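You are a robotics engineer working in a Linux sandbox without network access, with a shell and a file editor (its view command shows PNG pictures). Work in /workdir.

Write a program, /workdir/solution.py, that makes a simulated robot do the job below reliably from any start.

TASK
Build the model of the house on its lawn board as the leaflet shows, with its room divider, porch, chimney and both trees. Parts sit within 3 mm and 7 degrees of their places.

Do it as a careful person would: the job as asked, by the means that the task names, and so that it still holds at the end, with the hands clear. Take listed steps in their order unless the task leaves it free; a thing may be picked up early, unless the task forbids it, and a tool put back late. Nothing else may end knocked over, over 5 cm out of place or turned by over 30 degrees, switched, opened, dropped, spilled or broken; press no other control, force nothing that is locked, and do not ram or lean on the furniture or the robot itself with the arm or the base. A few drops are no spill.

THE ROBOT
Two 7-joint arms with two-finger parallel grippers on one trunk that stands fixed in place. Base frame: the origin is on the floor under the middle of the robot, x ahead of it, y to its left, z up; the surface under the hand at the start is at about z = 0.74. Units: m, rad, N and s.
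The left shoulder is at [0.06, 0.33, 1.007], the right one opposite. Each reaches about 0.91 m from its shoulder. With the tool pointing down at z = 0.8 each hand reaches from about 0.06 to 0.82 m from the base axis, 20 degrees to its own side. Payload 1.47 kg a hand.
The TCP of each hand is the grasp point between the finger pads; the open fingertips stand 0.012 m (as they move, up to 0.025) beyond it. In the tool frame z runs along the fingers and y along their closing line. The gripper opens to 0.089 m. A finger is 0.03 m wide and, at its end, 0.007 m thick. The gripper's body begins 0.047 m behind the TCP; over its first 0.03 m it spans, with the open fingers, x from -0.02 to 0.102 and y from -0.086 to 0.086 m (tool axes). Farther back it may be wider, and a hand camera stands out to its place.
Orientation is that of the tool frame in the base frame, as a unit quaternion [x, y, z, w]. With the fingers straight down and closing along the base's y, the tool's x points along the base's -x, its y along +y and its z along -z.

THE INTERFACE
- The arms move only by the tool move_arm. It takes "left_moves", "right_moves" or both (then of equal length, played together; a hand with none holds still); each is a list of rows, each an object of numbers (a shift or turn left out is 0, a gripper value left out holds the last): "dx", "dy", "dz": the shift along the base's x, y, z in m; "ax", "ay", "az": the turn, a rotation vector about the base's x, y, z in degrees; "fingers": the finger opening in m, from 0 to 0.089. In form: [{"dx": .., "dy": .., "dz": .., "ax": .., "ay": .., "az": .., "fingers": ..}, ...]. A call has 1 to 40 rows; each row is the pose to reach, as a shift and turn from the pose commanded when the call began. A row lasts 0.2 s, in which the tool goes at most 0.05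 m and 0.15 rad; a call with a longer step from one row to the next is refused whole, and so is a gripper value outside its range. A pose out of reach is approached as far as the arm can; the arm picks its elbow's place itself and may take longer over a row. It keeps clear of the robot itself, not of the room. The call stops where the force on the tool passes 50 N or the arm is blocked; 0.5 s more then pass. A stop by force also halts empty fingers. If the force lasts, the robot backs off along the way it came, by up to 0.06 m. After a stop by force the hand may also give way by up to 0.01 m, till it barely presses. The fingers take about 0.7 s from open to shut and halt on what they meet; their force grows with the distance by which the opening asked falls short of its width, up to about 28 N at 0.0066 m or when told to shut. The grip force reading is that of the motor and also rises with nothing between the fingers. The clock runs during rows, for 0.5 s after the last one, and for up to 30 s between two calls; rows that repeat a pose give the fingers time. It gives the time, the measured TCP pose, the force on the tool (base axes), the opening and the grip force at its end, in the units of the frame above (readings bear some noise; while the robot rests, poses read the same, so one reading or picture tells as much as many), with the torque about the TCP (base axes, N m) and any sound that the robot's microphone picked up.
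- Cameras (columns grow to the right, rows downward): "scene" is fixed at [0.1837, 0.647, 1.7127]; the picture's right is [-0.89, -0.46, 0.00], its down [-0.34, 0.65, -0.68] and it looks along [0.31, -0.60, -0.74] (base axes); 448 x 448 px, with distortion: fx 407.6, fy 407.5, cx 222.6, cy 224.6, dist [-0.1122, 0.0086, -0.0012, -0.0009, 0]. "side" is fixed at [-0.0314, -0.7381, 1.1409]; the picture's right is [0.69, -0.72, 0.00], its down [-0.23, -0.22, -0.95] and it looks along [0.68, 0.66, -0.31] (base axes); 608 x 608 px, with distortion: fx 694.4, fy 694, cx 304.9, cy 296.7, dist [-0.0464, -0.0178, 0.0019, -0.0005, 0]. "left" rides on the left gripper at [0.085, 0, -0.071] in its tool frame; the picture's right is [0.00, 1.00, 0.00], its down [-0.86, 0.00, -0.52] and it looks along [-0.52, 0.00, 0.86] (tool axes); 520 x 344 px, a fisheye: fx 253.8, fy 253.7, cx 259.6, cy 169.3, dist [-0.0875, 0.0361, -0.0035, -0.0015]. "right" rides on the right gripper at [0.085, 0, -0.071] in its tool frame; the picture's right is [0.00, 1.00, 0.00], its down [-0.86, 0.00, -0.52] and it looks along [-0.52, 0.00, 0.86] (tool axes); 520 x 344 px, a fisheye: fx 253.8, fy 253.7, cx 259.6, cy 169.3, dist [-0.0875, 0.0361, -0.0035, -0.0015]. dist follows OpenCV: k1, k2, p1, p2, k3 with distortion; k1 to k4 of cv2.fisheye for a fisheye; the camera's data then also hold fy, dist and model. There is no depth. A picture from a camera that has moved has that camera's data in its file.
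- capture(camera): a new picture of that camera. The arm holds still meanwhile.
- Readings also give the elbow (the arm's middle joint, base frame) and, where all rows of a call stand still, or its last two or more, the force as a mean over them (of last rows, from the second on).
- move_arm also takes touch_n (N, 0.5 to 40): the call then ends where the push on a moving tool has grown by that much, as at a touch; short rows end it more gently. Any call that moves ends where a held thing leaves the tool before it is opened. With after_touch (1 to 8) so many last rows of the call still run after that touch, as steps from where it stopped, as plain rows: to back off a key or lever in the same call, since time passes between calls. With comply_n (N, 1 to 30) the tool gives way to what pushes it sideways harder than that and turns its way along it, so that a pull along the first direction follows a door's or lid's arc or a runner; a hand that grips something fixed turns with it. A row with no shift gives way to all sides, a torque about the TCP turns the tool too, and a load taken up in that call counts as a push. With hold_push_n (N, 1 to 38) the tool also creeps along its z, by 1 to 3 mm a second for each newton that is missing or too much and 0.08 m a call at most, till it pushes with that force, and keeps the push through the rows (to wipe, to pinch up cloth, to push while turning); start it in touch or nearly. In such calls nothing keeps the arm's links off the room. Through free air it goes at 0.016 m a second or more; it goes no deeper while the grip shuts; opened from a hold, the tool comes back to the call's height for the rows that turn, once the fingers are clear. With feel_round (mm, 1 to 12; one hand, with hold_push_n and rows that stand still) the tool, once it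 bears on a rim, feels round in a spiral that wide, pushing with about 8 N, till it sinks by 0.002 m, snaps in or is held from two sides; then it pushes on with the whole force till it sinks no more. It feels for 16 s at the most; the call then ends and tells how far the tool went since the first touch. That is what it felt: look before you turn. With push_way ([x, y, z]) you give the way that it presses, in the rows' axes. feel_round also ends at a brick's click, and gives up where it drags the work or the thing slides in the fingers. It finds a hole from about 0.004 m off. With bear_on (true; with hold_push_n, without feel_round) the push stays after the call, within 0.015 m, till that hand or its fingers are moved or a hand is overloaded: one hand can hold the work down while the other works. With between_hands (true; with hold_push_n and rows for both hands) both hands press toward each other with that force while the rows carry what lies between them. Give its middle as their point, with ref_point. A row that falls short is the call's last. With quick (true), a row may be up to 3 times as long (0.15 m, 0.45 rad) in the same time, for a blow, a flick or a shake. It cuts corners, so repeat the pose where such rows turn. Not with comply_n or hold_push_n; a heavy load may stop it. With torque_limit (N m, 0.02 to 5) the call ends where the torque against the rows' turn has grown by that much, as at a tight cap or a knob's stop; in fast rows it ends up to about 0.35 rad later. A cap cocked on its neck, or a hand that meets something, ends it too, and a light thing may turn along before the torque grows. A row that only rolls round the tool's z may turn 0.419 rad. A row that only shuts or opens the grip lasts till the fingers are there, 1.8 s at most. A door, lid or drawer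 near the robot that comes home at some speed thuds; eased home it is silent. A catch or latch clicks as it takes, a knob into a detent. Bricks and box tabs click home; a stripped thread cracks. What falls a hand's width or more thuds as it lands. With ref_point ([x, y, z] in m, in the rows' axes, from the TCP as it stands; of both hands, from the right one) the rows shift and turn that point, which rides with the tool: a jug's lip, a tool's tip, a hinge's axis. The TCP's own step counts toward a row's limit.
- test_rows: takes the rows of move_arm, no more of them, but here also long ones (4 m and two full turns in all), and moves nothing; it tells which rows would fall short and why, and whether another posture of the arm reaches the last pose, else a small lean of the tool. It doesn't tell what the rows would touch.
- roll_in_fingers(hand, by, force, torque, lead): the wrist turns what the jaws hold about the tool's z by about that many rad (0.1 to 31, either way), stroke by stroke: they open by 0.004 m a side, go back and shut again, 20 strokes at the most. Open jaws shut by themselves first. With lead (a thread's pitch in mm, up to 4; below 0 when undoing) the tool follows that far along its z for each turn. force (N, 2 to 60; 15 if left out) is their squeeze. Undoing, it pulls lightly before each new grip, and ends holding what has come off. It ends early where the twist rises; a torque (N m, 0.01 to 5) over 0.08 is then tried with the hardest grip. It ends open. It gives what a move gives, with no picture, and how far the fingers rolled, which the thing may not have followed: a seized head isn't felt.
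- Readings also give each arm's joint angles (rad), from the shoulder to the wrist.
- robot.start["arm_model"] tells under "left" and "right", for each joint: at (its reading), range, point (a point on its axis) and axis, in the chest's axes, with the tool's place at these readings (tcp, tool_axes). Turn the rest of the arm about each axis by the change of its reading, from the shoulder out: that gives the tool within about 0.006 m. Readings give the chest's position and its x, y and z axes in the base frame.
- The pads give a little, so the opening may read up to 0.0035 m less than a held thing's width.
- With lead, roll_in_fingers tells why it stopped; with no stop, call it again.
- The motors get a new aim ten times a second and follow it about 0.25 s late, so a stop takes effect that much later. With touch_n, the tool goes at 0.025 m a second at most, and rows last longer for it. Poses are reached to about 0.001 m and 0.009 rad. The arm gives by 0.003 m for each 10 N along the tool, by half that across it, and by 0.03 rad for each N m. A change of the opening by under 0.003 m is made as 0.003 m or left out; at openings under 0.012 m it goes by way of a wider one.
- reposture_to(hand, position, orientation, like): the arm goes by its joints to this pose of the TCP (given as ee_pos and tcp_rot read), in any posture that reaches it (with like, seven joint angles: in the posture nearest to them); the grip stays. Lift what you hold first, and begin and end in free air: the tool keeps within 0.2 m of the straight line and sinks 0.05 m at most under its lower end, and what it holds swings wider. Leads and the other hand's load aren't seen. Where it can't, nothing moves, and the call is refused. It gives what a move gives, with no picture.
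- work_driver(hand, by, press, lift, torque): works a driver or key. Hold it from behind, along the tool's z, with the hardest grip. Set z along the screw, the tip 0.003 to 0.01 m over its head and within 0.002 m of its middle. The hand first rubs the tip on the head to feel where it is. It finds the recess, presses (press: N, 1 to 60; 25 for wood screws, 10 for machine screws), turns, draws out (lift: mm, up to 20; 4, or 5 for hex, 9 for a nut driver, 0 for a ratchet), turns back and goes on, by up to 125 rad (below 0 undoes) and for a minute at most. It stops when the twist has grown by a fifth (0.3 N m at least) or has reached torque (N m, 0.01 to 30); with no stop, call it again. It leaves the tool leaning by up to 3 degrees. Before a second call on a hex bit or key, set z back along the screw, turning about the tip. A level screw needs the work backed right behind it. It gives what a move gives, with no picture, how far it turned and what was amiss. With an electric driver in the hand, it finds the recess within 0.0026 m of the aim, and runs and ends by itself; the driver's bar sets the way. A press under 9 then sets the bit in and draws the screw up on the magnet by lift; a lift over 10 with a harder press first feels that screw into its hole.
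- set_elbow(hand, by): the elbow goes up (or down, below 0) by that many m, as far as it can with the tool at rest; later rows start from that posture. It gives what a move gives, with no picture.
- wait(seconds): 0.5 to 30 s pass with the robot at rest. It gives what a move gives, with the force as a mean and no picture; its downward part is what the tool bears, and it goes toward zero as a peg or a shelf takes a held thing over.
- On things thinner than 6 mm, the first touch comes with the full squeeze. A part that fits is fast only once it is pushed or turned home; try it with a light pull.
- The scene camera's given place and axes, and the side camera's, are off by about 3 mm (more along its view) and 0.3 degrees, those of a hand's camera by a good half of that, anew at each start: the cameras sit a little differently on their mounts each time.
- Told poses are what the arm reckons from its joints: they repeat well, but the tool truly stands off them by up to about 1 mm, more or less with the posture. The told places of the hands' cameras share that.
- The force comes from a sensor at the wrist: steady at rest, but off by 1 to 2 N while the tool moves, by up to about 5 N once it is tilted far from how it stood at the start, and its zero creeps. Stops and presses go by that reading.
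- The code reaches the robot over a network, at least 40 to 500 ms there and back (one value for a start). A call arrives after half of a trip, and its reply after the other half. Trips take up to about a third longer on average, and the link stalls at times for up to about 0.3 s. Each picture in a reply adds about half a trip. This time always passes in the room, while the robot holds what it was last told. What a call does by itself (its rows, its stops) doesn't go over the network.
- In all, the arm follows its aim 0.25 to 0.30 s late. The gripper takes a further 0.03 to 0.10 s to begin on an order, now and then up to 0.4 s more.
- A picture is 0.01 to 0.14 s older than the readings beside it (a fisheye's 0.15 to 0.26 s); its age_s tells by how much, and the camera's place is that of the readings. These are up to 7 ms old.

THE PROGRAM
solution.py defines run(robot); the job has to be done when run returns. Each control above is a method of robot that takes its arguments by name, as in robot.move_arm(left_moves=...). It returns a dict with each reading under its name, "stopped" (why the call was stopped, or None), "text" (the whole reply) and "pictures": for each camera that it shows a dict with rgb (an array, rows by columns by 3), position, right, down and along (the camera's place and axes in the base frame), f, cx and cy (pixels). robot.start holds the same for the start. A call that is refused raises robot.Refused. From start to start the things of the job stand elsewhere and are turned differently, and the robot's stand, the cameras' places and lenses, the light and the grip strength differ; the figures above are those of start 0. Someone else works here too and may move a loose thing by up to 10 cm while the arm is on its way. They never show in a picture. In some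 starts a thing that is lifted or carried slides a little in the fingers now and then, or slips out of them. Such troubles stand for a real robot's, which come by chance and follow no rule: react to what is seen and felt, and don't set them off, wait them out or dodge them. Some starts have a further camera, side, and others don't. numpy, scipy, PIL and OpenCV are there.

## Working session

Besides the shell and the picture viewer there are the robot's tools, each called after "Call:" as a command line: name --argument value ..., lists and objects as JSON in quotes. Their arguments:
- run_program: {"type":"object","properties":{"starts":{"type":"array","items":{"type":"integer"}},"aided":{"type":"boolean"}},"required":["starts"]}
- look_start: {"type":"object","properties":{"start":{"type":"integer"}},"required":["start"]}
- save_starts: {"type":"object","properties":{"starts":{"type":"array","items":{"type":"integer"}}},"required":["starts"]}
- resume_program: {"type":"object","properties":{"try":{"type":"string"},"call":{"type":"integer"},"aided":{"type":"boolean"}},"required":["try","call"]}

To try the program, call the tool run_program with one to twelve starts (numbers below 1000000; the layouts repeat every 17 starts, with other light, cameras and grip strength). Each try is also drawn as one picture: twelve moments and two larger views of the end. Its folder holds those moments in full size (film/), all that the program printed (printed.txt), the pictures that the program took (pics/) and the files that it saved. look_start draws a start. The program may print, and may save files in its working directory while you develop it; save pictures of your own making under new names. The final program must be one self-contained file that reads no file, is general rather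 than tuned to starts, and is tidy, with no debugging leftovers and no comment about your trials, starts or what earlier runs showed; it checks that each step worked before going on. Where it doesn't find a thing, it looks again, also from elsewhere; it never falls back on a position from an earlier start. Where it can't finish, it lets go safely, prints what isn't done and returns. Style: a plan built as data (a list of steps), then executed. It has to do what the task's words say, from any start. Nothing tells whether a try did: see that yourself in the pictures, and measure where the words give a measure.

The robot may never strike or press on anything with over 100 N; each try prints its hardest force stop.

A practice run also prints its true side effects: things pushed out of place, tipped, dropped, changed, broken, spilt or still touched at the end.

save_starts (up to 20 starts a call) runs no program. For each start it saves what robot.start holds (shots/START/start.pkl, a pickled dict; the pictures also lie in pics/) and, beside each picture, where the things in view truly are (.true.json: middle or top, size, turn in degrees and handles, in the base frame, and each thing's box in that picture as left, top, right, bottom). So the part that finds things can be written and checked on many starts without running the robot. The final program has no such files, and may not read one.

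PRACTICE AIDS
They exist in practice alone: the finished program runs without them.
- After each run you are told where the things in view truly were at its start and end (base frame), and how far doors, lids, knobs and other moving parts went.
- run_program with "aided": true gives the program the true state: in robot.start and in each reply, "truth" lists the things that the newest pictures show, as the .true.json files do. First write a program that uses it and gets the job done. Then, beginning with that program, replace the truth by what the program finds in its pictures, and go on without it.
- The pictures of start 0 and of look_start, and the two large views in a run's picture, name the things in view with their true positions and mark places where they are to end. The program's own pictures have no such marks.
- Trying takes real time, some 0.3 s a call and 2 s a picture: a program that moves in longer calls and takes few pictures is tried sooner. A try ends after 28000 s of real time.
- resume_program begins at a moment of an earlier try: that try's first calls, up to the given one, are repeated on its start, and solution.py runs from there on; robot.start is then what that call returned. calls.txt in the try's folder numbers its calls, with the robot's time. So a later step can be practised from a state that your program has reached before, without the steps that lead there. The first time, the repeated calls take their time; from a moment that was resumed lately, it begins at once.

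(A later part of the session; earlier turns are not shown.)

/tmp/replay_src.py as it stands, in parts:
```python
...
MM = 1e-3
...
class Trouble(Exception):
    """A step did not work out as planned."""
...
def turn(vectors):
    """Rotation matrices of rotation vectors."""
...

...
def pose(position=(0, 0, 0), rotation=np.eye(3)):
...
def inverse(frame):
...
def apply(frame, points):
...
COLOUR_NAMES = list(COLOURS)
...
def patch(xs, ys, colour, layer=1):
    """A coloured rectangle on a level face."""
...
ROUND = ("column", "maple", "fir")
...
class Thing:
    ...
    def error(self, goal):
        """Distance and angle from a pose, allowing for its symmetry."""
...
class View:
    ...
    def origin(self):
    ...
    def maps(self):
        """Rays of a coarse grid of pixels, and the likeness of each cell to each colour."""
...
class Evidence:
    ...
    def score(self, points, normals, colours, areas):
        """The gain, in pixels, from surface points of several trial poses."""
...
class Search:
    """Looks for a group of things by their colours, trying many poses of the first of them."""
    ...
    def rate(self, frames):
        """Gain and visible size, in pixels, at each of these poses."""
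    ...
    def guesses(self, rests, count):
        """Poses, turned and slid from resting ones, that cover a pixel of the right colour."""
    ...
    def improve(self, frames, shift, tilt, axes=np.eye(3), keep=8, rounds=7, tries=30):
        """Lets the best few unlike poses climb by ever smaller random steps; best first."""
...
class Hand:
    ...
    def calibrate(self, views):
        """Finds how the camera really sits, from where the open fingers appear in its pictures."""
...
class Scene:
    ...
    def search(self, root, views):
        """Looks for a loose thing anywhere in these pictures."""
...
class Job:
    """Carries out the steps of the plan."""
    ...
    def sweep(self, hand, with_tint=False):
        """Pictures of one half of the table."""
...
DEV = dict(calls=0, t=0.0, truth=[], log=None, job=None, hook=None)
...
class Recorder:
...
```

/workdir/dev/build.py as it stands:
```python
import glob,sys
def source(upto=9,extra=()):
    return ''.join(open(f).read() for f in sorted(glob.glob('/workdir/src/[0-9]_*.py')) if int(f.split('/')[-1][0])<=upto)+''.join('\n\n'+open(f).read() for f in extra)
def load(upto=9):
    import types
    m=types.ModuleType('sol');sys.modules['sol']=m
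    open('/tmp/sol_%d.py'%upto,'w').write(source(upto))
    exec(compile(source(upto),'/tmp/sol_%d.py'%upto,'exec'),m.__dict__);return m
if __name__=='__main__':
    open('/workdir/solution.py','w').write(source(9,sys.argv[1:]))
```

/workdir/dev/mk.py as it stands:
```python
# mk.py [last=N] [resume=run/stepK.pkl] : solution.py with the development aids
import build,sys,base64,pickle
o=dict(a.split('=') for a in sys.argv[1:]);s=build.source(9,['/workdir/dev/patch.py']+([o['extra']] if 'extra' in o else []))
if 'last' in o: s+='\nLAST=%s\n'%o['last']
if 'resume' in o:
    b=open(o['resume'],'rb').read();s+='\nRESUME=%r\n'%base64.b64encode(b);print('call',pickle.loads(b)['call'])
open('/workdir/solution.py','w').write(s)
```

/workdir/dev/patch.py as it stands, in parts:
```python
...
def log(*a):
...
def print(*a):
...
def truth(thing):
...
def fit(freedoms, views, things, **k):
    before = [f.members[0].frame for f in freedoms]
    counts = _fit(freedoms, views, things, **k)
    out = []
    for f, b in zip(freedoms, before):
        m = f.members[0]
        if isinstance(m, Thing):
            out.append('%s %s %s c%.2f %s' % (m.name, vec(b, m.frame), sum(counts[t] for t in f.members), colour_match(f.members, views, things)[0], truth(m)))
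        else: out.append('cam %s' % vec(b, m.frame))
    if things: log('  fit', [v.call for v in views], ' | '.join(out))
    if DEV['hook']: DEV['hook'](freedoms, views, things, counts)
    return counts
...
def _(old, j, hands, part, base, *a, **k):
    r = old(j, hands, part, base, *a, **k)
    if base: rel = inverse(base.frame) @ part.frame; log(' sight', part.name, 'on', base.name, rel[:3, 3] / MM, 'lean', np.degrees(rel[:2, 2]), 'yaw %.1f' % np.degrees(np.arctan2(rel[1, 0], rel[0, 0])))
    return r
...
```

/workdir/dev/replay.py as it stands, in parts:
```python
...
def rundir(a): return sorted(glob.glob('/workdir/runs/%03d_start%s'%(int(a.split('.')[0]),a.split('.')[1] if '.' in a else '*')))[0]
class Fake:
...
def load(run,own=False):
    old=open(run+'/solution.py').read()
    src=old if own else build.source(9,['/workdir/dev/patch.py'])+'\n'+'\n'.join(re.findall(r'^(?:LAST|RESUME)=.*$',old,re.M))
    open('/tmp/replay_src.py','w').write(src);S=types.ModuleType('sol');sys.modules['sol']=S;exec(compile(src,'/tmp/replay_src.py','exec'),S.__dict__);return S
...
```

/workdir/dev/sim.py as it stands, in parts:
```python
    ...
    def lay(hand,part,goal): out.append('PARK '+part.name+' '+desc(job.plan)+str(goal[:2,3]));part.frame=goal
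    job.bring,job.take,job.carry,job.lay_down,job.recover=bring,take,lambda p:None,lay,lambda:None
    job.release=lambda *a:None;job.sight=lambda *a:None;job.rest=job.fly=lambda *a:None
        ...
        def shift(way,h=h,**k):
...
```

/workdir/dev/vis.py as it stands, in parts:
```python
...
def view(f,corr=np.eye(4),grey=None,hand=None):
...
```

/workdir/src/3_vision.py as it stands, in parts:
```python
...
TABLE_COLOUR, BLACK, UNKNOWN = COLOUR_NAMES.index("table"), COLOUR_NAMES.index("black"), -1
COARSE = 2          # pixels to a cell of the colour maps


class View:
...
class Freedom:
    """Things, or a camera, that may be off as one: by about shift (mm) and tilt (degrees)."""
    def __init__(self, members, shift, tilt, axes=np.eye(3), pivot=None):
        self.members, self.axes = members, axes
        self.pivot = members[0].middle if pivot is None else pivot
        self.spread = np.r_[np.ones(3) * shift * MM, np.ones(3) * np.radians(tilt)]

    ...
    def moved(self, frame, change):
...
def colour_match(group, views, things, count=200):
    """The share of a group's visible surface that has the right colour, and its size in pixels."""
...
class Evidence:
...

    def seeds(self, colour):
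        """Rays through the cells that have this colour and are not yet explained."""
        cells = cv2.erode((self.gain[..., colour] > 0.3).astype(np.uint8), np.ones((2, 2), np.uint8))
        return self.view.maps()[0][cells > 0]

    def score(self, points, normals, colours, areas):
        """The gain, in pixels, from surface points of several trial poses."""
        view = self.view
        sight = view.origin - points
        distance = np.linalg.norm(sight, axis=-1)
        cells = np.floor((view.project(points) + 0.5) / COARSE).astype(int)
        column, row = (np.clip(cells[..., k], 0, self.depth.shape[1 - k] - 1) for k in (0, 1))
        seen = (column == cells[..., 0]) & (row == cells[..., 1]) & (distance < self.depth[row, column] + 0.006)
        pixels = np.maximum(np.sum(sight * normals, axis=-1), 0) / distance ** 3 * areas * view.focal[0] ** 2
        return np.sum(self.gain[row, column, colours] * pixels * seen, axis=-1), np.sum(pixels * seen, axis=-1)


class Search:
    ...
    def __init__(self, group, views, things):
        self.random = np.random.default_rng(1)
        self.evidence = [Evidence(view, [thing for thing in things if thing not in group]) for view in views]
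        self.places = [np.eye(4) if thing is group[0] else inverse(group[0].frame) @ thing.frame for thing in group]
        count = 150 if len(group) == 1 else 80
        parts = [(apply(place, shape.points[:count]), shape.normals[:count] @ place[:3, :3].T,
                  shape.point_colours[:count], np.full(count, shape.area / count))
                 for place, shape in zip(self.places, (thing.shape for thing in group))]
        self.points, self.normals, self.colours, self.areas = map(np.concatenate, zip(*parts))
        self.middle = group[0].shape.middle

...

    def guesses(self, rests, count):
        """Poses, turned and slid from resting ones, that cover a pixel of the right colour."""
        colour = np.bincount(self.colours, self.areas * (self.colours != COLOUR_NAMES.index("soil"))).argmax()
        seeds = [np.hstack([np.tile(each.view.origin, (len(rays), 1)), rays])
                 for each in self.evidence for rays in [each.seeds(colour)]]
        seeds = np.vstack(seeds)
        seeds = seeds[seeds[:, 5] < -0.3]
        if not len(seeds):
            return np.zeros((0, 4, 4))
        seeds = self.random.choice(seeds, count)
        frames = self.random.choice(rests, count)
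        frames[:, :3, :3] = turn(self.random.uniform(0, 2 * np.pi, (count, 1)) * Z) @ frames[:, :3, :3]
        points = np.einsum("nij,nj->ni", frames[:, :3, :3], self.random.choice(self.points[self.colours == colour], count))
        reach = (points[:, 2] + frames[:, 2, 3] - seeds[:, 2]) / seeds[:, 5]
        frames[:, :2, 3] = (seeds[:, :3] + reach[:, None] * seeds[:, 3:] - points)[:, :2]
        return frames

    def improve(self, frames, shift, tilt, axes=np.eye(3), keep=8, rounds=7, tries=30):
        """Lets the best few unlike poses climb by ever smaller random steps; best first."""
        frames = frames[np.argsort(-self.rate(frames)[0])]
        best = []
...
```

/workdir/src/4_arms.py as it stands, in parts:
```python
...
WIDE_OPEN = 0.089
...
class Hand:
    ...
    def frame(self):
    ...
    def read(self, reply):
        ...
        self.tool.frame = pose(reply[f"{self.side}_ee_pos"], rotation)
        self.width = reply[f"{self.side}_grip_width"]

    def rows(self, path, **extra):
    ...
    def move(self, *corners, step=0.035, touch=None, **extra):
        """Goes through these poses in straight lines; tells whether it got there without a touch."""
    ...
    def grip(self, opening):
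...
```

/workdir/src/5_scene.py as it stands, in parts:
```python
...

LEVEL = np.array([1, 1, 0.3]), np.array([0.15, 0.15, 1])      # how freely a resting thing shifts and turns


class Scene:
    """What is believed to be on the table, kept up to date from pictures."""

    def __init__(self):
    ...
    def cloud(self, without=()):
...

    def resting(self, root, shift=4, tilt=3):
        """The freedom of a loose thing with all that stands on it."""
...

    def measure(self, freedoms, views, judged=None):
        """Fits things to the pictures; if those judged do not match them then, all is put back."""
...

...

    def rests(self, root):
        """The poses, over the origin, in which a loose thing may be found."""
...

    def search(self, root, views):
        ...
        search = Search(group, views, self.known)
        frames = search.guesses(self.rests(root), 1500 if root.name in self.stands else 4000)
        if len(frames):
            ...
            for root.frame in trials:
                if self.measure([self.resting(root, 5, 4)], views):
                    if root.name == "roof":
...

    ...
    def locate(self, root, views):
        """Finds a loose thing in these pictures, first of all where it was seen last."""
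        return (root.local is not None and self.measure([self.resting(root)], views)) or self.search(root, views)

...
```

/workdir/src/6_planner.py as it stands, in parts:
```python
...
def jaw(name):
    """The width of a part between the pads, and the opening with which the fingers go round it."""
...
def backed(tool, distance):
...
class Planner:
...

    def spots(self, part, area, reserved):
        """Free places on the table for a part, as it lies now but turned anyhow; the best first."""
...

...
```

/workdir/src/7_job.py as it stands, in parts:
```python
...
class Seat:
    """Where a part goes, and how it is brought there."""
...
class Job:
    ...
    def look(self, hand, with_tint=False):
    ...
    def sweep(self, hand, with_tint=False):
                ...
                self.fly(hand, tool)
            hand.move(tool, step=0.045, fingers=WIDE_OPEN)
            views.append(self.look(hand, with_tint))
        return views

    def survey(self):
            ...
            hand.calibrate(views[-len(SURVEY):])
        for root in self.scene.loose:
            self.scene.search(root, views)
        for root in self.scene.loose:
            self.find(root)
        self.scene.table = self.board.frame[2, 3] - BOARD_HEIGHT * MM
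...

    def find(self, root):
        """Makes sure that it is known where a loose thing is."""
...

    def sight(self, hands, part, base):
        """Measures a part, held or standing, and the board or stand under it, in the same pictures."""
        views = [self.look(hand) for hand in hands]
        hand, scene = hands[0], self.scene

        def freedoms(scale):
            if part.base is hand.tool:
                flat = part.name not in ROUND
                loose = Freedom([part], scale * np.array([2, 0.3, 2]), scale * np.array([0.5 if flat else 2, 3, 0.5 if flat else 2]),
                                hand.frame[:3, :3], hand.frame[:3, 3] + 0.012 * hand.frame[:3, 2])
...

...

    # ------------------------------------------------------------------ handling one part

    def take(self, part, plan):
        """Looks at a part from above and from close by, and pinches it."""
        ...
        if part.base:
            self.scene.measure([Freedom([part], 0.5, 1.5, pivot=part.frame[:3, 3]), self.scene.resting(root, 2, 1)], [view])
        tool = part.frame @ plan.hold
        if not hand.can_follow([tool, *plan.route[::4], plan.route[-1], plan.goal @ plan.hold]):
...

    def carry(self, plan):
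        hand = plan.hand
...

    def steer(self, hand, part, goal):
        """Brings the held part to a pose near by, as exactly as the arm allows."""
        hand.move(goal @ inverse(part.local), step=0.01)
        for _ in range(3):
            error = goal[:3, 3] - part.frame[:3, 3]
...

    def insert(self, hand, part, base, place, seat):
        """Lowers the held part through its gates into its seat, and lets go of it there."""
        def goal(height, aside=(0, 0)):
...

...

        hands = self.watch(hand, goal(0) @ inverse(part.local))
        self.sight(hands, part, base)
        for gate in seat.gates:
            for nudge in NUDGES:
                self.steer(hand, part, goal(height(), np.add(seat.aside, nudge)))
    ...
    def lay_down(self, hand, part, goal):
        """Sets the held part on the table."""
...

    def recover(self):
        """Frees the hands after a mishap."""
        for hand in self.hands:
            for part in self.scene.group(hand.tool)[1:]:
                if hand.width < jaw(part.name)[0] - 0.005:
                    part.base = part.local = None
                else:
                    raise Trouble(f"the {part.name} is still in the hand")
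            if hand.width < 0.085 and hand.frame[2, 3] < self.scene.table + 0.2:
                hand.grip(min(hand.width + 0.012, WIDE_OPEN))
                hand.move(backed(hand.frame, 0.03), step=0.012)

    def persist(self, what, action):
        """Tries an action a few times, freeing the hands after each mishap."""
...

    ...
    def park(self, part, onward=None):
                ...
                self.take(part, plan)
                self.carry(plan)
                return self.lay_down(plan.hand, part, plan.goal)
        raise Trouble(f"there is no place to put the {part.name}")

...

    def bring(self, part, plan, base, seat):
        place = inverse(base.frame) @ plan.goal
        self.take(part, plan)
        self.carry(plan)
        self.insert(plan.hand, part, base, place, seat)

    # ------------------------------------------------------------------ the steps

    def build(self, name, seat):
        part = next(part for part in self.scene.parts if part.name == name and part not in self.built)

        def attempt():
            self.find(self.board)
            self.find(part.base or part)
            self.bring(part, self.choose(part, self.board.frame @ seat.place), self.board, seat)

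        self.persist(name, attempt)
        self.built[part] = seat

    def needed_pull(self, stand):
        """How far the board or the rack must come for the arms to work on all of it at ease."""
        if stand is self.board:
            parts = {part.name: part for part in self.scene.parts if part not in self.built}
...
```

View /workdir/view/a.png

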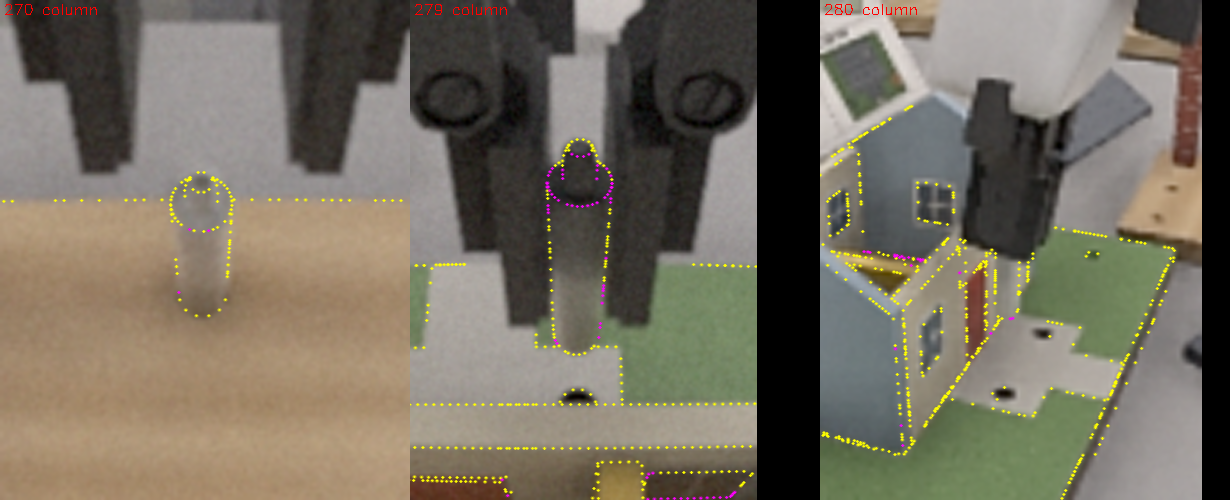

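```bash
cd /workdir; python3 - <<'EOF'
import re
def sub(f,a,b,n=1):
    s=open(f).read(); assert s.count(a)>=1,(f,a); open(f,'w').write(s.replace(a,b,n))
def between(f,a,b,new):
    s=open(f).read(); i=s.index(a); j=s.index(b,i); open(f,'w').write(s[:i]+new+s[j:])
sub('src/4_arms.py','''        self.width = reply[f"{self.side}_grip_width"]
''','''        self.width, self.joints = reply[f"{self.side}_grip_width"], np.array(reply[f"{self.side}_joint angles"])
''')
between('src/5_scene.py','    def measure(self','    def rests(self','''    def measure(self, root, views):
        """Fits a loose thing to the pictures; if it does not match them then, it is put back."""
        before, group = root.frame, self.group(root)
        freedom = Freedom(group, 4 * LEVEL[0], 3 * LEVEL[1]) if root.name in self.stands else Freedom(group, [4, 4, 2], 3)
        found, sought = sum(fit([freedom], views, self.known).values())
        share = colour_match(group, views, self.known)[0]
        if sought >= 12 and found > 0.5 * sought and share > (0.2 if found > 0.8 * sought else 0.45):
            return True
        root.frame = before
        return False

    def track(self, part, base, views):
        """Fits a part that is held or stands in a socket, with the stand under it; gives the share of edges found."""
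        if part.base.name == "tool":
            tool, tilt = part.base.frame, 2 if part.name in ROUND else 0.5
            freedom = Freedom([part], [2, 0.3, 2], [tilt, 3, tilt], tool[:3, :3], apply(tool, 0.012 * Z))
            slips = np.array(SLIDES)
        else:
            freedom = Freedom([part], 1, 2, part.frame[:3, :3], part.frame[:3, 3])
            slips = np.array(LEANS)
        others = [Freedom([view], 1.5, 0.3, pivot=view.origin) for view in views[1:]]
        if base:
            others.append(Freedom([each for each in self.group(base) if each is not part], 2 * LEVEL[0], LEVEL[1]))

        def agreement(freedoms):
            found, sought = fit(freedoms, views, self.known)[part]
            return found / (sought + 5)

        before, trials = part.frame, [(agreement([freedom, *others]), part.frame)]
        for slip in slips if trials[0][0] < 0.7 else ():
            part.frame = freedom.moved(before, np.r_[slip[:3] * MM, np.radians(slip[3:])])
            trials.append((agreement([freedom]) - 0.1, part.frame))
        share, part.frame = max(trials, key=lambda trial: trial[0])
        return share

''')
between('src/5_scene.py','    def resting(self','    def measure(self','')
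sub('src/5_scene.py','self.measure([self.resting(root, 5, 4)], views)','self.measure(root, views)')
sub('src/5_scene.py','self.measure([self.resting(root)], views)','self.measure(root, views)')
sub('src/5_scene.py','''# how freely a resting thing shifts and turns
''','''# how freely a resting thing shifts and turns
# Shifts (mm) and turns (degrees) to try when a part in the fingers, or in a socket, is not seen as expected.
SLIDES = [(x, 0, z, 0, angle, 0) for x, z, angle in
          ((6, 0, 0), (-6, 0, 0), (0, 6, 0), (0, -6, 0), (0, 12, 0), (0, 0, 8), (0, 0, -8), (0, 0, 16), (0, 0, -16))]
LEANS = [(0, 0, 4, 0, 0, 0), (0, 0, 8, 0, 0, 0), (0, 0, 0, 6, 0, 0), (0, 0, 0, -6, 0, 0), (0, 0, 0, 0, 6, 0), (0, 0, 0, 0, -6, 0)]
''')
sub('src/3_vision.py','np.ones(3) * shift * MM, np.ones(3) * np.radians(tilt)','np.ones(3) * MM * shift, np.ones(3) * np.radians(tilt)')
between('src/7_job.py','    def sight(self','    # ------------------------------------------------------------------ handling','''    def sight(self, hands, part, base):
        """Measures a part, held or standing, and the board or stand under it, in the same pictures."""
        views = [self.look(hand) for hand in hands]
        if base and not self.scene.locate(base, views):
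            base.local = None
            raise Trouble(f"the {base.name} is not where it was")
        return self.scene.track(part, base, views)

''')
sub('src/7_job.py','''            self.scene.measure([Freedom([part], 0.5, 1.5, pivot=part.frame[:3, 3]), self.scene.resting(root, 2, 1)], [view])
''','''            self.scene.track(part, root, [view])
''')
between('src/7_job.py','    def carry(self','    def steer(self','''    def holds(self, hand, part):
        return part.base is hand.tool and hand.width > jaw(part.name)[0] - 0.005

    def carry(self, hand, part, goal, route=None):
        """Lifts the held part and takes it over to above a pose."""
        route = route or self.planner.onward(hand, part, goal)
        if not route:
            raise Trouble("it can't be carried there")
        hand.shift(min(0.015, route[0][2, 3] - hand.frame[2, 3]) * Z, step=0.005)
        hand.move(*route, step=0.032)

''')
sub('src/7_job.py','''        hand.move(goal @ inverse(part.local), step=0.01)
''','''        if np.linalg.norm((goal - part.frame)[:2, 3]) > 0.02:
            raise Trouble("it is no longer over its place")
        hand.move(goal @ inverse(part.local), step=0.01)
''')
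sub('src/7_job.py','''        self.sight(hands, part, base)
        distance, angle = part.error(goal(0))
''','''        if self.sight(hands, part, base) < 0.3:
            part.base = part.local = None
            raise Trouble("it did not stay in its place")
        distance, angle = part.error(goal(0))
''')
between('src/7_job.py','    def recover(self','    def persist(self','''    def recover(self):
        """Frees the hands after a mishap; what they still hold is lowered until it rests."""
        for hand in self.hands:
            for part in self.scene.group(hand.tool)[1:]:
                if self.holds(hand, part):
                    hand.shift((self.scene.table - hand.frame[2, 3]) * Z, step=0.005, touch=4)
                part.base = part.local = None
            if hand.width < 0.085 and hand.frame[2, 3] < self.scene.table + 0.2:
                hand.grip(min(hand.width + 0.012, WIDE_OPEN))
                hand.move(backed(hand.frame, 0.03), step=0.012)

''')
sub('src/7_job.py','''                self.carry(plan)
                return self.lay_down''','''                self.carry(plan.hand, part, plan.goal, plan.route)
                return self.lay_down''')
between('src/7_job.py','    def bring(self','    # ------------------------------------------------------------------ the steps','''    def bring(self, part, plan, base, seat):
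        """Takes a part to a seat; if it won't go in, it is put back where it came from."""
        hand, place, (source, origin) = plan.hand, inverse(base.frame) @ plan.goal, (part.base, part.local)
        self.take(part, plan)
        for route in (plan.route, None, None):
            try:
                self.find(base)
                self.carry(hand, part, base.frame @ place, route)
                return self.insert(hand, part, base, place, seat)
            except Trouble as trouble:
                if not self.holds(hand, part):
                    raise
                print(f"{part.name}: {trouble}")
        self.find(source or base)
        self.carry(hand, part, source.frame @ origin if source else origin)
        if source:
            self.insert(hand, part, source, origin, Seat(origin))
        else:
            self.lay_down(hand, part, origin)
        raise Trouble("it had to be put back")

''')
sub('src/7_job.py','''            hand.move(tool, step=0.045, fingers=WIDE_OPEN)
            views.append''','''            hand.move(tool, step=0.045, **({} if self.scene.group(hand.tool)[1:] else {"fingers": WIDE_OPEN}))
            views.append''')
sub('src/6_planner.py','''    def spots(self''','''    def onward(self, hand, part, goal):
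        """The way for a part that is in the hand already."""
        hold = inverse(part.local)
        return self.route(hand, part.shape, hold, hand.frame, goal @ hold, hand.joints, hand.width,
                          self.scene.cloud(without=[part]))

    def spots(self''')
sub('dev/patch.py',"log(' sight', part.name,","log(' sight', '%.2f' % r, part.name,")
sub('dev/patch.py',"    if things: log('  fit'","    if things and not (len(freedoms) == 1 and freedoms[0].members[0].base): log('  fit'")
sub('dev/patch.py',"'yaw %.1f' % np.degrees(np.arctan2(rel[1, 0], rel[0, 0])))","'yaw %.1f' % np.degrees(np.arctan2(rel[1, 0], rel[0, 0])), truth(part))")
sub('dev/sim.py','bring,take,lambda p:None,lay','bring,take,lambda *p:None,lay')
EOF
cd dev; python3 mk.py; time python3 replay.py 10.2 upto=100 | tail -3; grep sight /tmp/replay.txt | cut -c1-200
```

```text
Traceback (most recent call last):
  File "/workdir/dev/replay.py", line 60, in <module>
    play(rundir(sys.argv[1]),'own' in o,int(o.get('upto',max(show)+1 if show else 10**9)),hook)
    ~~~~^^^^^^^^^^^^^^^^^^^^^^^^^^^^^^^^^^^^^^^^^^^^^^^^^^^^^^^^^^^^^^^^^^^^^^^^^^^^^^^^^^^^^^^
  File "/workdir/dev/replay.py", line 52, in play
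    try: S.run(r)
         ~~~~~^^^
  File "/tmp/replay_src.py", line 1762, in run
    try: _run(r)
         ~~~~^^^
  File "/tmp/replay_src.py", line 1636, in run
    getattr(job, action)(*arguments)
    ~~~~~~~~~~~~~~~~~~~~^^^^^^^^^^^^
  File "/tmp/replay_src.py", line 1683, in <lambda>
    old = getattr(cls, name); setattr(cls, name, lambda *a, **k: f(old, *a, **k))
                                                                 ~^^^^^^^^^^^^^^
  File "/tmp/replay_src.py", line 1750, in _
    try: return old(j, *a)
                ~~~^^^^^^^
  File "/tmp/replay_src.py", line 1323, in survey
    self.find(root)
    ~~~~~~~~~^^^^^^
  File "/tmp/replay_src.py", line 1333, in find
    views += self.sweep(hand)
             ~~~~~~~~~~^^^^^^
  File "/tmp/replay_src.py", line 1312, in sweep
    views.append(self.look(hand, with_tint))
                 ~~~~~~~~~^^^^^^^^^^^^^^^^^
  File "/tmp/replay_src.py", line 1683, in <lambda>
    old = getattr(cls, name); setattr(cls, name, lambda *a, **k: f(old, *a, **k))
                                                                 ~^^^^^^^^^^^^^^
  File "/tmp/replay_src.py", line 1703, in _
    v = old(j, h, *a, **k); v.call, v.side = DEV['calls'], h.side; return v
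  File "/tmp/replay_src.py", line 1297, in look
    view = hand.look()
  File "/tmp/replay_src.py", line 834, in look
    view = View(self.robot.capture(camera=self.side)["pictures"][self.side], self.correction)
                ~~~~~~~~~~~~~~~~~~^^^^^^^^^^^^^^^^^^
  File "/tmp/replay_src.py", line 1672, in call
    try: rep = getattr(s.r, name)(**k)
               ~~~~~~~~~~~~~~~~~~^^^^^
  File "/workdir/dev/replay.py", line 31, in call
    if name=='capture': rep['pictures'][k['camera']]['rgb']=cv2.imread(s.pics.pop(0))[...,::-1]
                        ~~~~~~~~~~~~~~~^^^^^^^^^^^^^
KeyError: 'left'

real	0m15.051s
user	0m19.587s
sys	0m1.190s
```

```bash
cd /workdir; grep -E "search|fit" /tmp/replay.txt | cut -c1-200; echo; grep -E "search|fit" runs/010_start2/log.txt | head -20| cut -c1-200
```

```text
  21    36   fit [5, 7, 9, 11, 15, 17, 19, 21] board [-0.8  1.5 -0.4  0.1 -0.2 -1.8] [3677 3746] c0.85 true[ 1.7 -2.3 -0.4] t0
  21    36  search board True [681.7  47.7 749.6] tilt 0 1.5s
  21    36   fit [5, 7, 9, 11, 15, 17, 19, 21] rack [ 0.6  3.  -0.  -0.  -0.1 -0. ] [140 774] c0.50 
  21    36   fit [5, 7, 9, 11, 15, 17, 19, 21] rack [-3.6  0.3 -0.3 -0.  -0.3 -4.4] [ 78 701] c0.47 
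  21    36  search rack False   2.5s
  21    36   fit [5, 7, 9, 11, 15, 17, 19, 21] holder [-2.1  1.   0.4 -0.3  0.   2.2] [1312 1381] c0.84 true[ 0.7 -2.   0.4] t0
  21    36  search holder True [ 572.7 -203.   749.4] tilt 0 1.9s
  21    36   fit [5, 7, 9, 11, 15, 17, 19, 21] roof [ 7.6  5.3 -7.3  0.2 -0.7 -0.4] [573 627] c0.93 true[-2.6 -1.1  3.1] t0
  21    36  search roof True [ 736.4 -333.1  774.1] tilt 1 1.5s
  21    36   fit [5, 7, 9, 11, 15, 17, 19, 21] canopy [ 0.8  1.1 -1.2  0.4  0.2  1.1] [261 330] c0.42 true[ 0.8 -1.3 -1.1] t0
  21    36   fit [5, 7, 9, 11, 15, 17, 19, 21] canopy [ 4.9  1.8  1.2 -0.5  1.  -0.1] [ 36 116] c0.52 true[ 423.  -288.5   21.3] t0
  21    36   fit [5, 7, 9, 11, 15, 17, 19, 21] canopy [-0.2 -1.1 -1.5 -2.4 -4.5  0.4] [316 402] c0.42 true[ 0.7 -1.7 -4.6] t0
  21    36   fit [5, 7, 9, 11, 15, 17, 19, 21] canopy [-3.4 -1.6 -0.9  1.1 -0.6  0.7] [ 17 110] c0.51 true[ 395.  -290.5   28.6] t0
  21    36  search canopy False   1.8s
  21    36   fit [5, 7, 9, 11, 15, 17, 19, 21] maple [-2.5  2.1  1.9 -0.1 -0.3 -0.4] [242 244] c0.81 true[ 0.  -1.5  1.3] t0
  21    36  search maple True [ 515.  -391.5  773.3] tilt 0 1.5s
  21    36   fit [5, 7, 9, 11, 15, 17, 19, 21] fir [-0.1  0.2 -1.7  0.6 -0.3 -0.3] [297 406] c0.83 true[ 1.  -1.2 -1.1] t101
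  21    36  search fir True [522.  -31.2 763.9] tilt 100 1.6s
  31    66   fit [25, 27, 29, 31] rack [-1.  -0.9  1.4 -0.  -0.3 -1.9] [2049 2365] c0.80 
  31    66  search rack True [707.3 349.  750.4] tilt 0 1.6s

  21    36   fit [5, 7, 9, 11, 15, 17, 19, 21] board [-0.8  1.5 -0.4  0.1 -0.2 -1.8] [3676 3745] c0.85 true[ 1.7 -2.3 -0.4] t0
  21    36  search board True [681.7  47.7 749.6] tilt 0 1.4s
  21    36   fit [5, 7, 9, 11, 15, 17, 19, 21] rack [ 0.4  3.9  0.   0.  -0.2 -0. ] [137 769] c0.50 
  21    36   fit [5, 7, 9, 11, 15, 17, 19, 21] rack [-3.8 -0.5 -0.6 -0.  -0.4 -4.6] [ 87 705] c0.47 
  21    36  search rack False   2.4s
  21    36   fit [5, 7, 9, 11, 15, 17, 19, 21] holder [-2.1  1.   0.4 -0.3  0.   2.2] [1311 1381] c0.84 true[ 0.7 -2.   0.5] t0
  21    36  search holder True [ 572.7 -203.   749.5] tilt 0 1.8s
  21    36   fit [5, 7, 9, 11, 15, 17, 19, 21] roof [ 8.   5.  -7.8  0.2 -0.7 -0.4] [577 627] c0.94 true[-2.2 -1.4  2.6] t0
  21    36  search roof True [ 736.8 -333.4  773.6] tilt 1 1.4s
  21    36   fit [5, 7, 9, 11, 15, 17, 19, 21] canopy [ 0.8  1.1 -1.2  0.5  0.2  1.1] [259 331] c0.42 true[ 0.8 -1.3 -1.1] t0
  21    36   fit [5, 7, 9, 11, 15, 17, 19, 21] canopy [ 6.6  1.4  2.  -0.9  0.9 -0.3] [ 39 114] c0.53 true[ 424.7 -288.8   22. ] t0
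  21    36   fit [5, 7, 9, 11, 15, 17, 19, 21] canopy [-0.  -1.4 -1.3 -4.7 -6.1  0.4] [326 406] c0.42 true[ 0.8 -1.8 -4.5] t0
  21    36  search canopy True [520.8 -39.8 740.5] tilt 7 1.5s
  21    36   fit [5, 7, 9, 11, 15, 17, 19, 21] maple [-2.4  2.1  1.9 -0.1 -0.4 -0.8] [243 245] c0.81 true[ 0.1 -1.5  1.3] t0
  21    36  search maple True [ 515.1 -391.5  773.3] tilt 0 1.4s
  21    36   fit [5, 7, 9, 11, 15, 17, 19, 21] fir [-0.4  0.2 -1.7  0.5 -0.4 -0.6] [330 403] c0.83 true[ 0.9 -1.2 -1.1] t101
  21    36  search fir True [521.9 -31.2 763.9] tilt 100 1.4s
  31    66   fit [25, 27, 29, 31] rack [-1.  -0.9  1.4 -0.  -0.3 -1.9] [2044 2365] c0.80 
  31    66  search rack True [707.3 349.  750.4] tilt 0 1.4s
  33    73   fit [33] rack [-2.1 -0.6  0.3  0.1  0.1 -0.1] [906 959] c0.75 true[ 0.1 -1.6  1.8] t0
```

```bash
cd /workdir/dev; cat > s1.py <<'EOF'
# survey state of a run, for experiments
import replay,sys,time,numpy as np
def survey(run):
    S=replay.load(replay.rundir(run));r=replay.Fake(replay.rundir(run));r.S=S
    S.DEV['log']=open('/tmp/replay.txt','w');job=S.Job(S.Recorder(r));views=[]
    for hand in job.hands:
        views+=job.sweep(hand,with_tint=True);hand.calibrate(views[-4:])
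    return S,job,views
if __name__=='__main__':
    S,job,views=survey('10.2');sc=job.scene
    sc.search(job.board,views);root=sc.stands['rack'];root.frame=np.eye(4)
    se=S.Search(sc.group(root),views,sc.known)
    for n in (1500,1500,1500,4000):
        t=time.time();fr=se.guesses(sc.rests(root),n);fr=se.improve(fr,(12,12,0),(0,0,12))
        print([(f[:2,3].round(3).tolist(),round(np.degrees(np.arctan2(f[1,0],f[0,0]))),int(g)) for f,g in zip(fr,se.rate(fr)[0])][:5],time.time()-t)
EOF
python3 s1.py
```

```text
[([0.713, -0.828], 106, 2910), ([0.704, -0.827], 100, 2862), ([0.96, -0.838], 130, 2550), ([0.66, -0.826], 97, 2530), ([0.967, -0.836], 127, 2477)] 1.3152244091033936
[([0.757, -0.836], 117, 2621), ([0.773, -0.833], 127, 2591), ([0.827, -0.83], 124, 2587), ([0.956, -0.833], 127, 2580), ([0.635, -0.823], 91, 2513)] 1.2511816024780273
[([0.708, 0.349], -118, 22262), ([0.705, 0.346], -120, 21992), ([0.704, 0.345], -120, 21788), ([0.71, -0.828], 103, 2883), ([0.946, -0.835], 124, 2618)] 1.2916321754455566
[([0.707, 0.348], -120, 21973), ([0.705, 0.347], -120, 21911), ([0.946, -0.836], 124, 2631), ([0.826, -0.828], 126, 2602), ([0.83, -0.832], 122, 2571)] 2.6980578899383545
```

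```bash
cd /workdir; cat > dev/ed.py <<'EOF'
def sub(f,a,b,n=1):
    f='/workdir/'+f;s=open(f).read(); assert s.count(a)>=1,(f,a); open(f,'w').write(s.replace(a,b,n))
def between(f,a,b,new):
    f='/workdir/'+f;s=open(f).read(); i=s.index(a); j=s.index(b,i) if b else len(s); open(f,'w').write(s[:i]+new+s[j:])
G,M,V,A,S,P,J=['src/%s.py'%n for n in ('1_geometry','2_models','3_vision','4_arms','5_scene','6_planner','7_job')]
EOF
cd dev; python3 - <<'EOF'
from ed import *
between(V,'    def seeds(self','    def score(self','''    def seeds(self, colour):
        """Origins and directions of the rays to the cells on the table that have this colour and are unexplained."""
        view = self.view
        cells = cv2.erode((self.gain[..., colour] > 0.3).astype(np.uint8), np.ones((2, 2), np.uint8))
        rays = view.maps()[0][cells > 0]
        rays = rays[rays[:, 2] < -0.3]
        spots = view.origin + rays * (view.table + 0.02 - view.origin[2]) / rays[:, 2:]
        rays = rays[np.all((spots[:, :2] > WORKSPACE[0]) & (spots[:, :2] < WORKSPACE[1]), axis=1)]
        return np.hstack([np.tile(view.origin, (len(rays), 1)), rays])

''')
between(V,'    def guesses(self','    def improve(self','''    def guesses(self, rests, count=4000):
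        """Poses, turned and slid from resting ones, that cover a pixel of one of the group's main colours."""
        shares = np.bincount(self.colours, self.areas * (self.colours != COLOUR_NAMES.index("soil")))
        colours, found = np.flatnonzero(shares > 0.4 * shares.max()), [np.zeros((0, 4, 4))]
        for colour in colours:
            seeds = np.vstack([each.seeds(colour) for each in self.evidence])
            if len(seeds):
                seeds, frames, points = (self.random.choice(each, count // len(colours))
                                         for each in (seeds, rests, self.points[self.colours == colour]))
                frames[:, :3, :3] = turn(self.random.uniform(0, 2 * np.pi, (len(frames), 1)) * Z) @ frames[:, :3, :3]
                points = np.einsum("nij,nj->ni", frames[:, :3, :3], points)
                reach = (points[:, 2] + frames[:, 2, 3] - seeds[:, 2]) / seeds[:, 5]
                frames[:, :2, 3] = (seeds[:, :3] + reach[:, None] * seeds[:, 3:] - points)[:, :2]
                found.append(frames)
        return np.concatenate(found)

''')
sub(V,'''COARSE = 2          # pixels to a cell of the colour maps
''','''COARSE = 2          # pixels to a cell of the colour maps
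WORKSPACE = np.array([(0.2, -0.7), (0.95, 0.7)])        # the corners of where things are looked for
''')
sub(V,'        self.random = np.random.default_rng(1)\n','        self.random = np.random.default_rng(int(views[-1].image.sum()))\n')
sub(S,'search.guesses(self.rests(root), 1500 if root.name in self.stands else 4000)','search.guesses(self.rests(root))')
sub(J,'''        for root in self.scene.loose:
            self.scene.search(root, views)
        for root in self.scene.loose:
''','''        for root in self.scene.loose * 2:
            self.scene.locate(root, views)
        for root in self.scene.loose:
''')
EOF
python3 mk.py; time python3 replay.py 10.2 upto=22 | tail -3; grep -E "search|fit" /tmp/replay.txt | cut -c1-200
```

```text
  21    36   fit [5, 7, 9, 11, 15, 17, 19, 21] board [-0.7  1.5 -0.4  0.1 -0.2 -1.8] [3677 3746] c0.85 true[ 1.7 -2.3 -0.4] t0
  21    36  search board True [681.7  47.7 749.6] tilt 0 1.9s
  21    36   fit [5, 7, 9, 11, 15, 17, 19, 21] rack [-0.6  0.6  1.1 -0.  -0.3 -1.2] [2729 3226] c0.79 
  21    36  search rack True [707.3 348.7 750.1] tilt 0 3.8s
  21    36   fit [5, 7, 9, 11, 15, 17, 19, 21] holder [-2.5  0.8  0.4 -0.3  0.   1.8] [1307 1380] c0.84 true[ 0.7 -2.   0.4] t0
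  21    36  search holder True [ 572.7 -203.   749.4] tilt 0 2.6s
  21    36   fit [5, 7, 9, 11, 15, 17, 19, 21] roof [ 1.   4.4  1.4  0.1 -0.7  2.9] [580 628] c0.94 true[-1.7 -1.7  1.8] t0
  21    36  search roof True [ 737.3 -333.7  772.8] tilt 1 1.5s
  21    36   fit [5, 7, 9, 11, 15, 17, 19, 21] canopy [-2.5  4.   0.8  0.3 -4.1 -7.7] [126 337] c0.55 true[-17.    6.   18.5] t0
  21    36   fit [5, 7, 9, 11, 15, 17, 19, 21] canopy [ 5.   2.1  1.7 -0.3  1.3 -0.6] [ 36 114] c0.52 true[ 422.6 -287.7   21.8] t0
  21    36   fit [5, 7, 9, 11, 15, 17, 19, 21] canopy [-3.5 -0.2 -3.4 -3.6 -4.5 -4. ] [ 93 208] c0.65 true[-18.4   2.1  -0.8] t0
  21    36   fit [5, 7, 9, 11, 15, 17, 19, 21] canopy [ 4.7  2.8  1.3 -0.3 -0.2 -0.1] [ 26 108] c0.56 true[ 416.8 -286.5   28.7] t0
  21    36  search canopy False   1.6s
  21    36   fit [5, 7, 9, 11, 15, 17, 19, 21] maple [-1.   3.   1.9 -0.4 -0.2 -0.4] [244 244] c0.81 true[ 0.  -1.7  1.3] t0
  21    36  search maple True [ 515.  -391.7  773.3] tilt 0 1.4s
  21    36   fit [5, 7, 9, 11, 15, 17, 19, 21] fir [ 0.2 -0.6 -1.7  0.6 -0.2 -0.1] [297 406] c0.83 true[ 1.1 -1.2 -1.1] t101
  21    36  search fir True [522.1 -31.2 763.9] tilt 100 1.4s
  21    36   fit [5, 7, 9, 11, 15, 17, 19, 21] board [ 0.  0. -0.  0. -0. -0.] [3672 3744] c0.85 true[ 1.7 -2.3 -0.4] t0
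  21    36   fit [5, 7, 9, 11, 15, 17, 19, 21] rack [ 0. -0.  0.  0. -0.  0.] [2736 3229] c0.79 
  21    36   fit [5, 7, 9, 11, 15, 17, 19, 21] holder [-0. -0.  0. -0.  0. -0.] [1310 1382] c0.84 true[ 0.7 -2.   0.5] t0
  21    36   fit [5, 7, 9, 11, 15, 17, 19, 21] roof [ 0.1 -0.  -0.1 -0.2  0.1 -0.1] [524 556] c0.94 true[-1.5 -1.7  1.7] t0
  21    36   fit [5, 7, 9, 11, 15, 17, 19, 21] canopy [ 1.   1.  -1.1  0.4  0.1  1.2] [251 262] c0.75 true[ 0.8 -1.3 -1.1] t0
  21    36  search canopy True [520.8 -39.3 743.9] tilt 0 1.4s
  21    36   fit [5, 7, 9, 11, 15, 17, 19, 21] maple [-0.   0.1  0.1  0.  -0.  -0.5] [243 243] c0.81 true[-0.  -1.6  1.4] t0
  21    36   fit [5, 7, 9, 11, 15, 17, 19, 21] fir [-0.3  0.  -0.2  0.1 -0.2 -0.3] [329 401] c0.83 true[ 1.  -1.1 -1.2] t101
real	0m18.326s
user	0m22.957s
sys	0m1.681s
```

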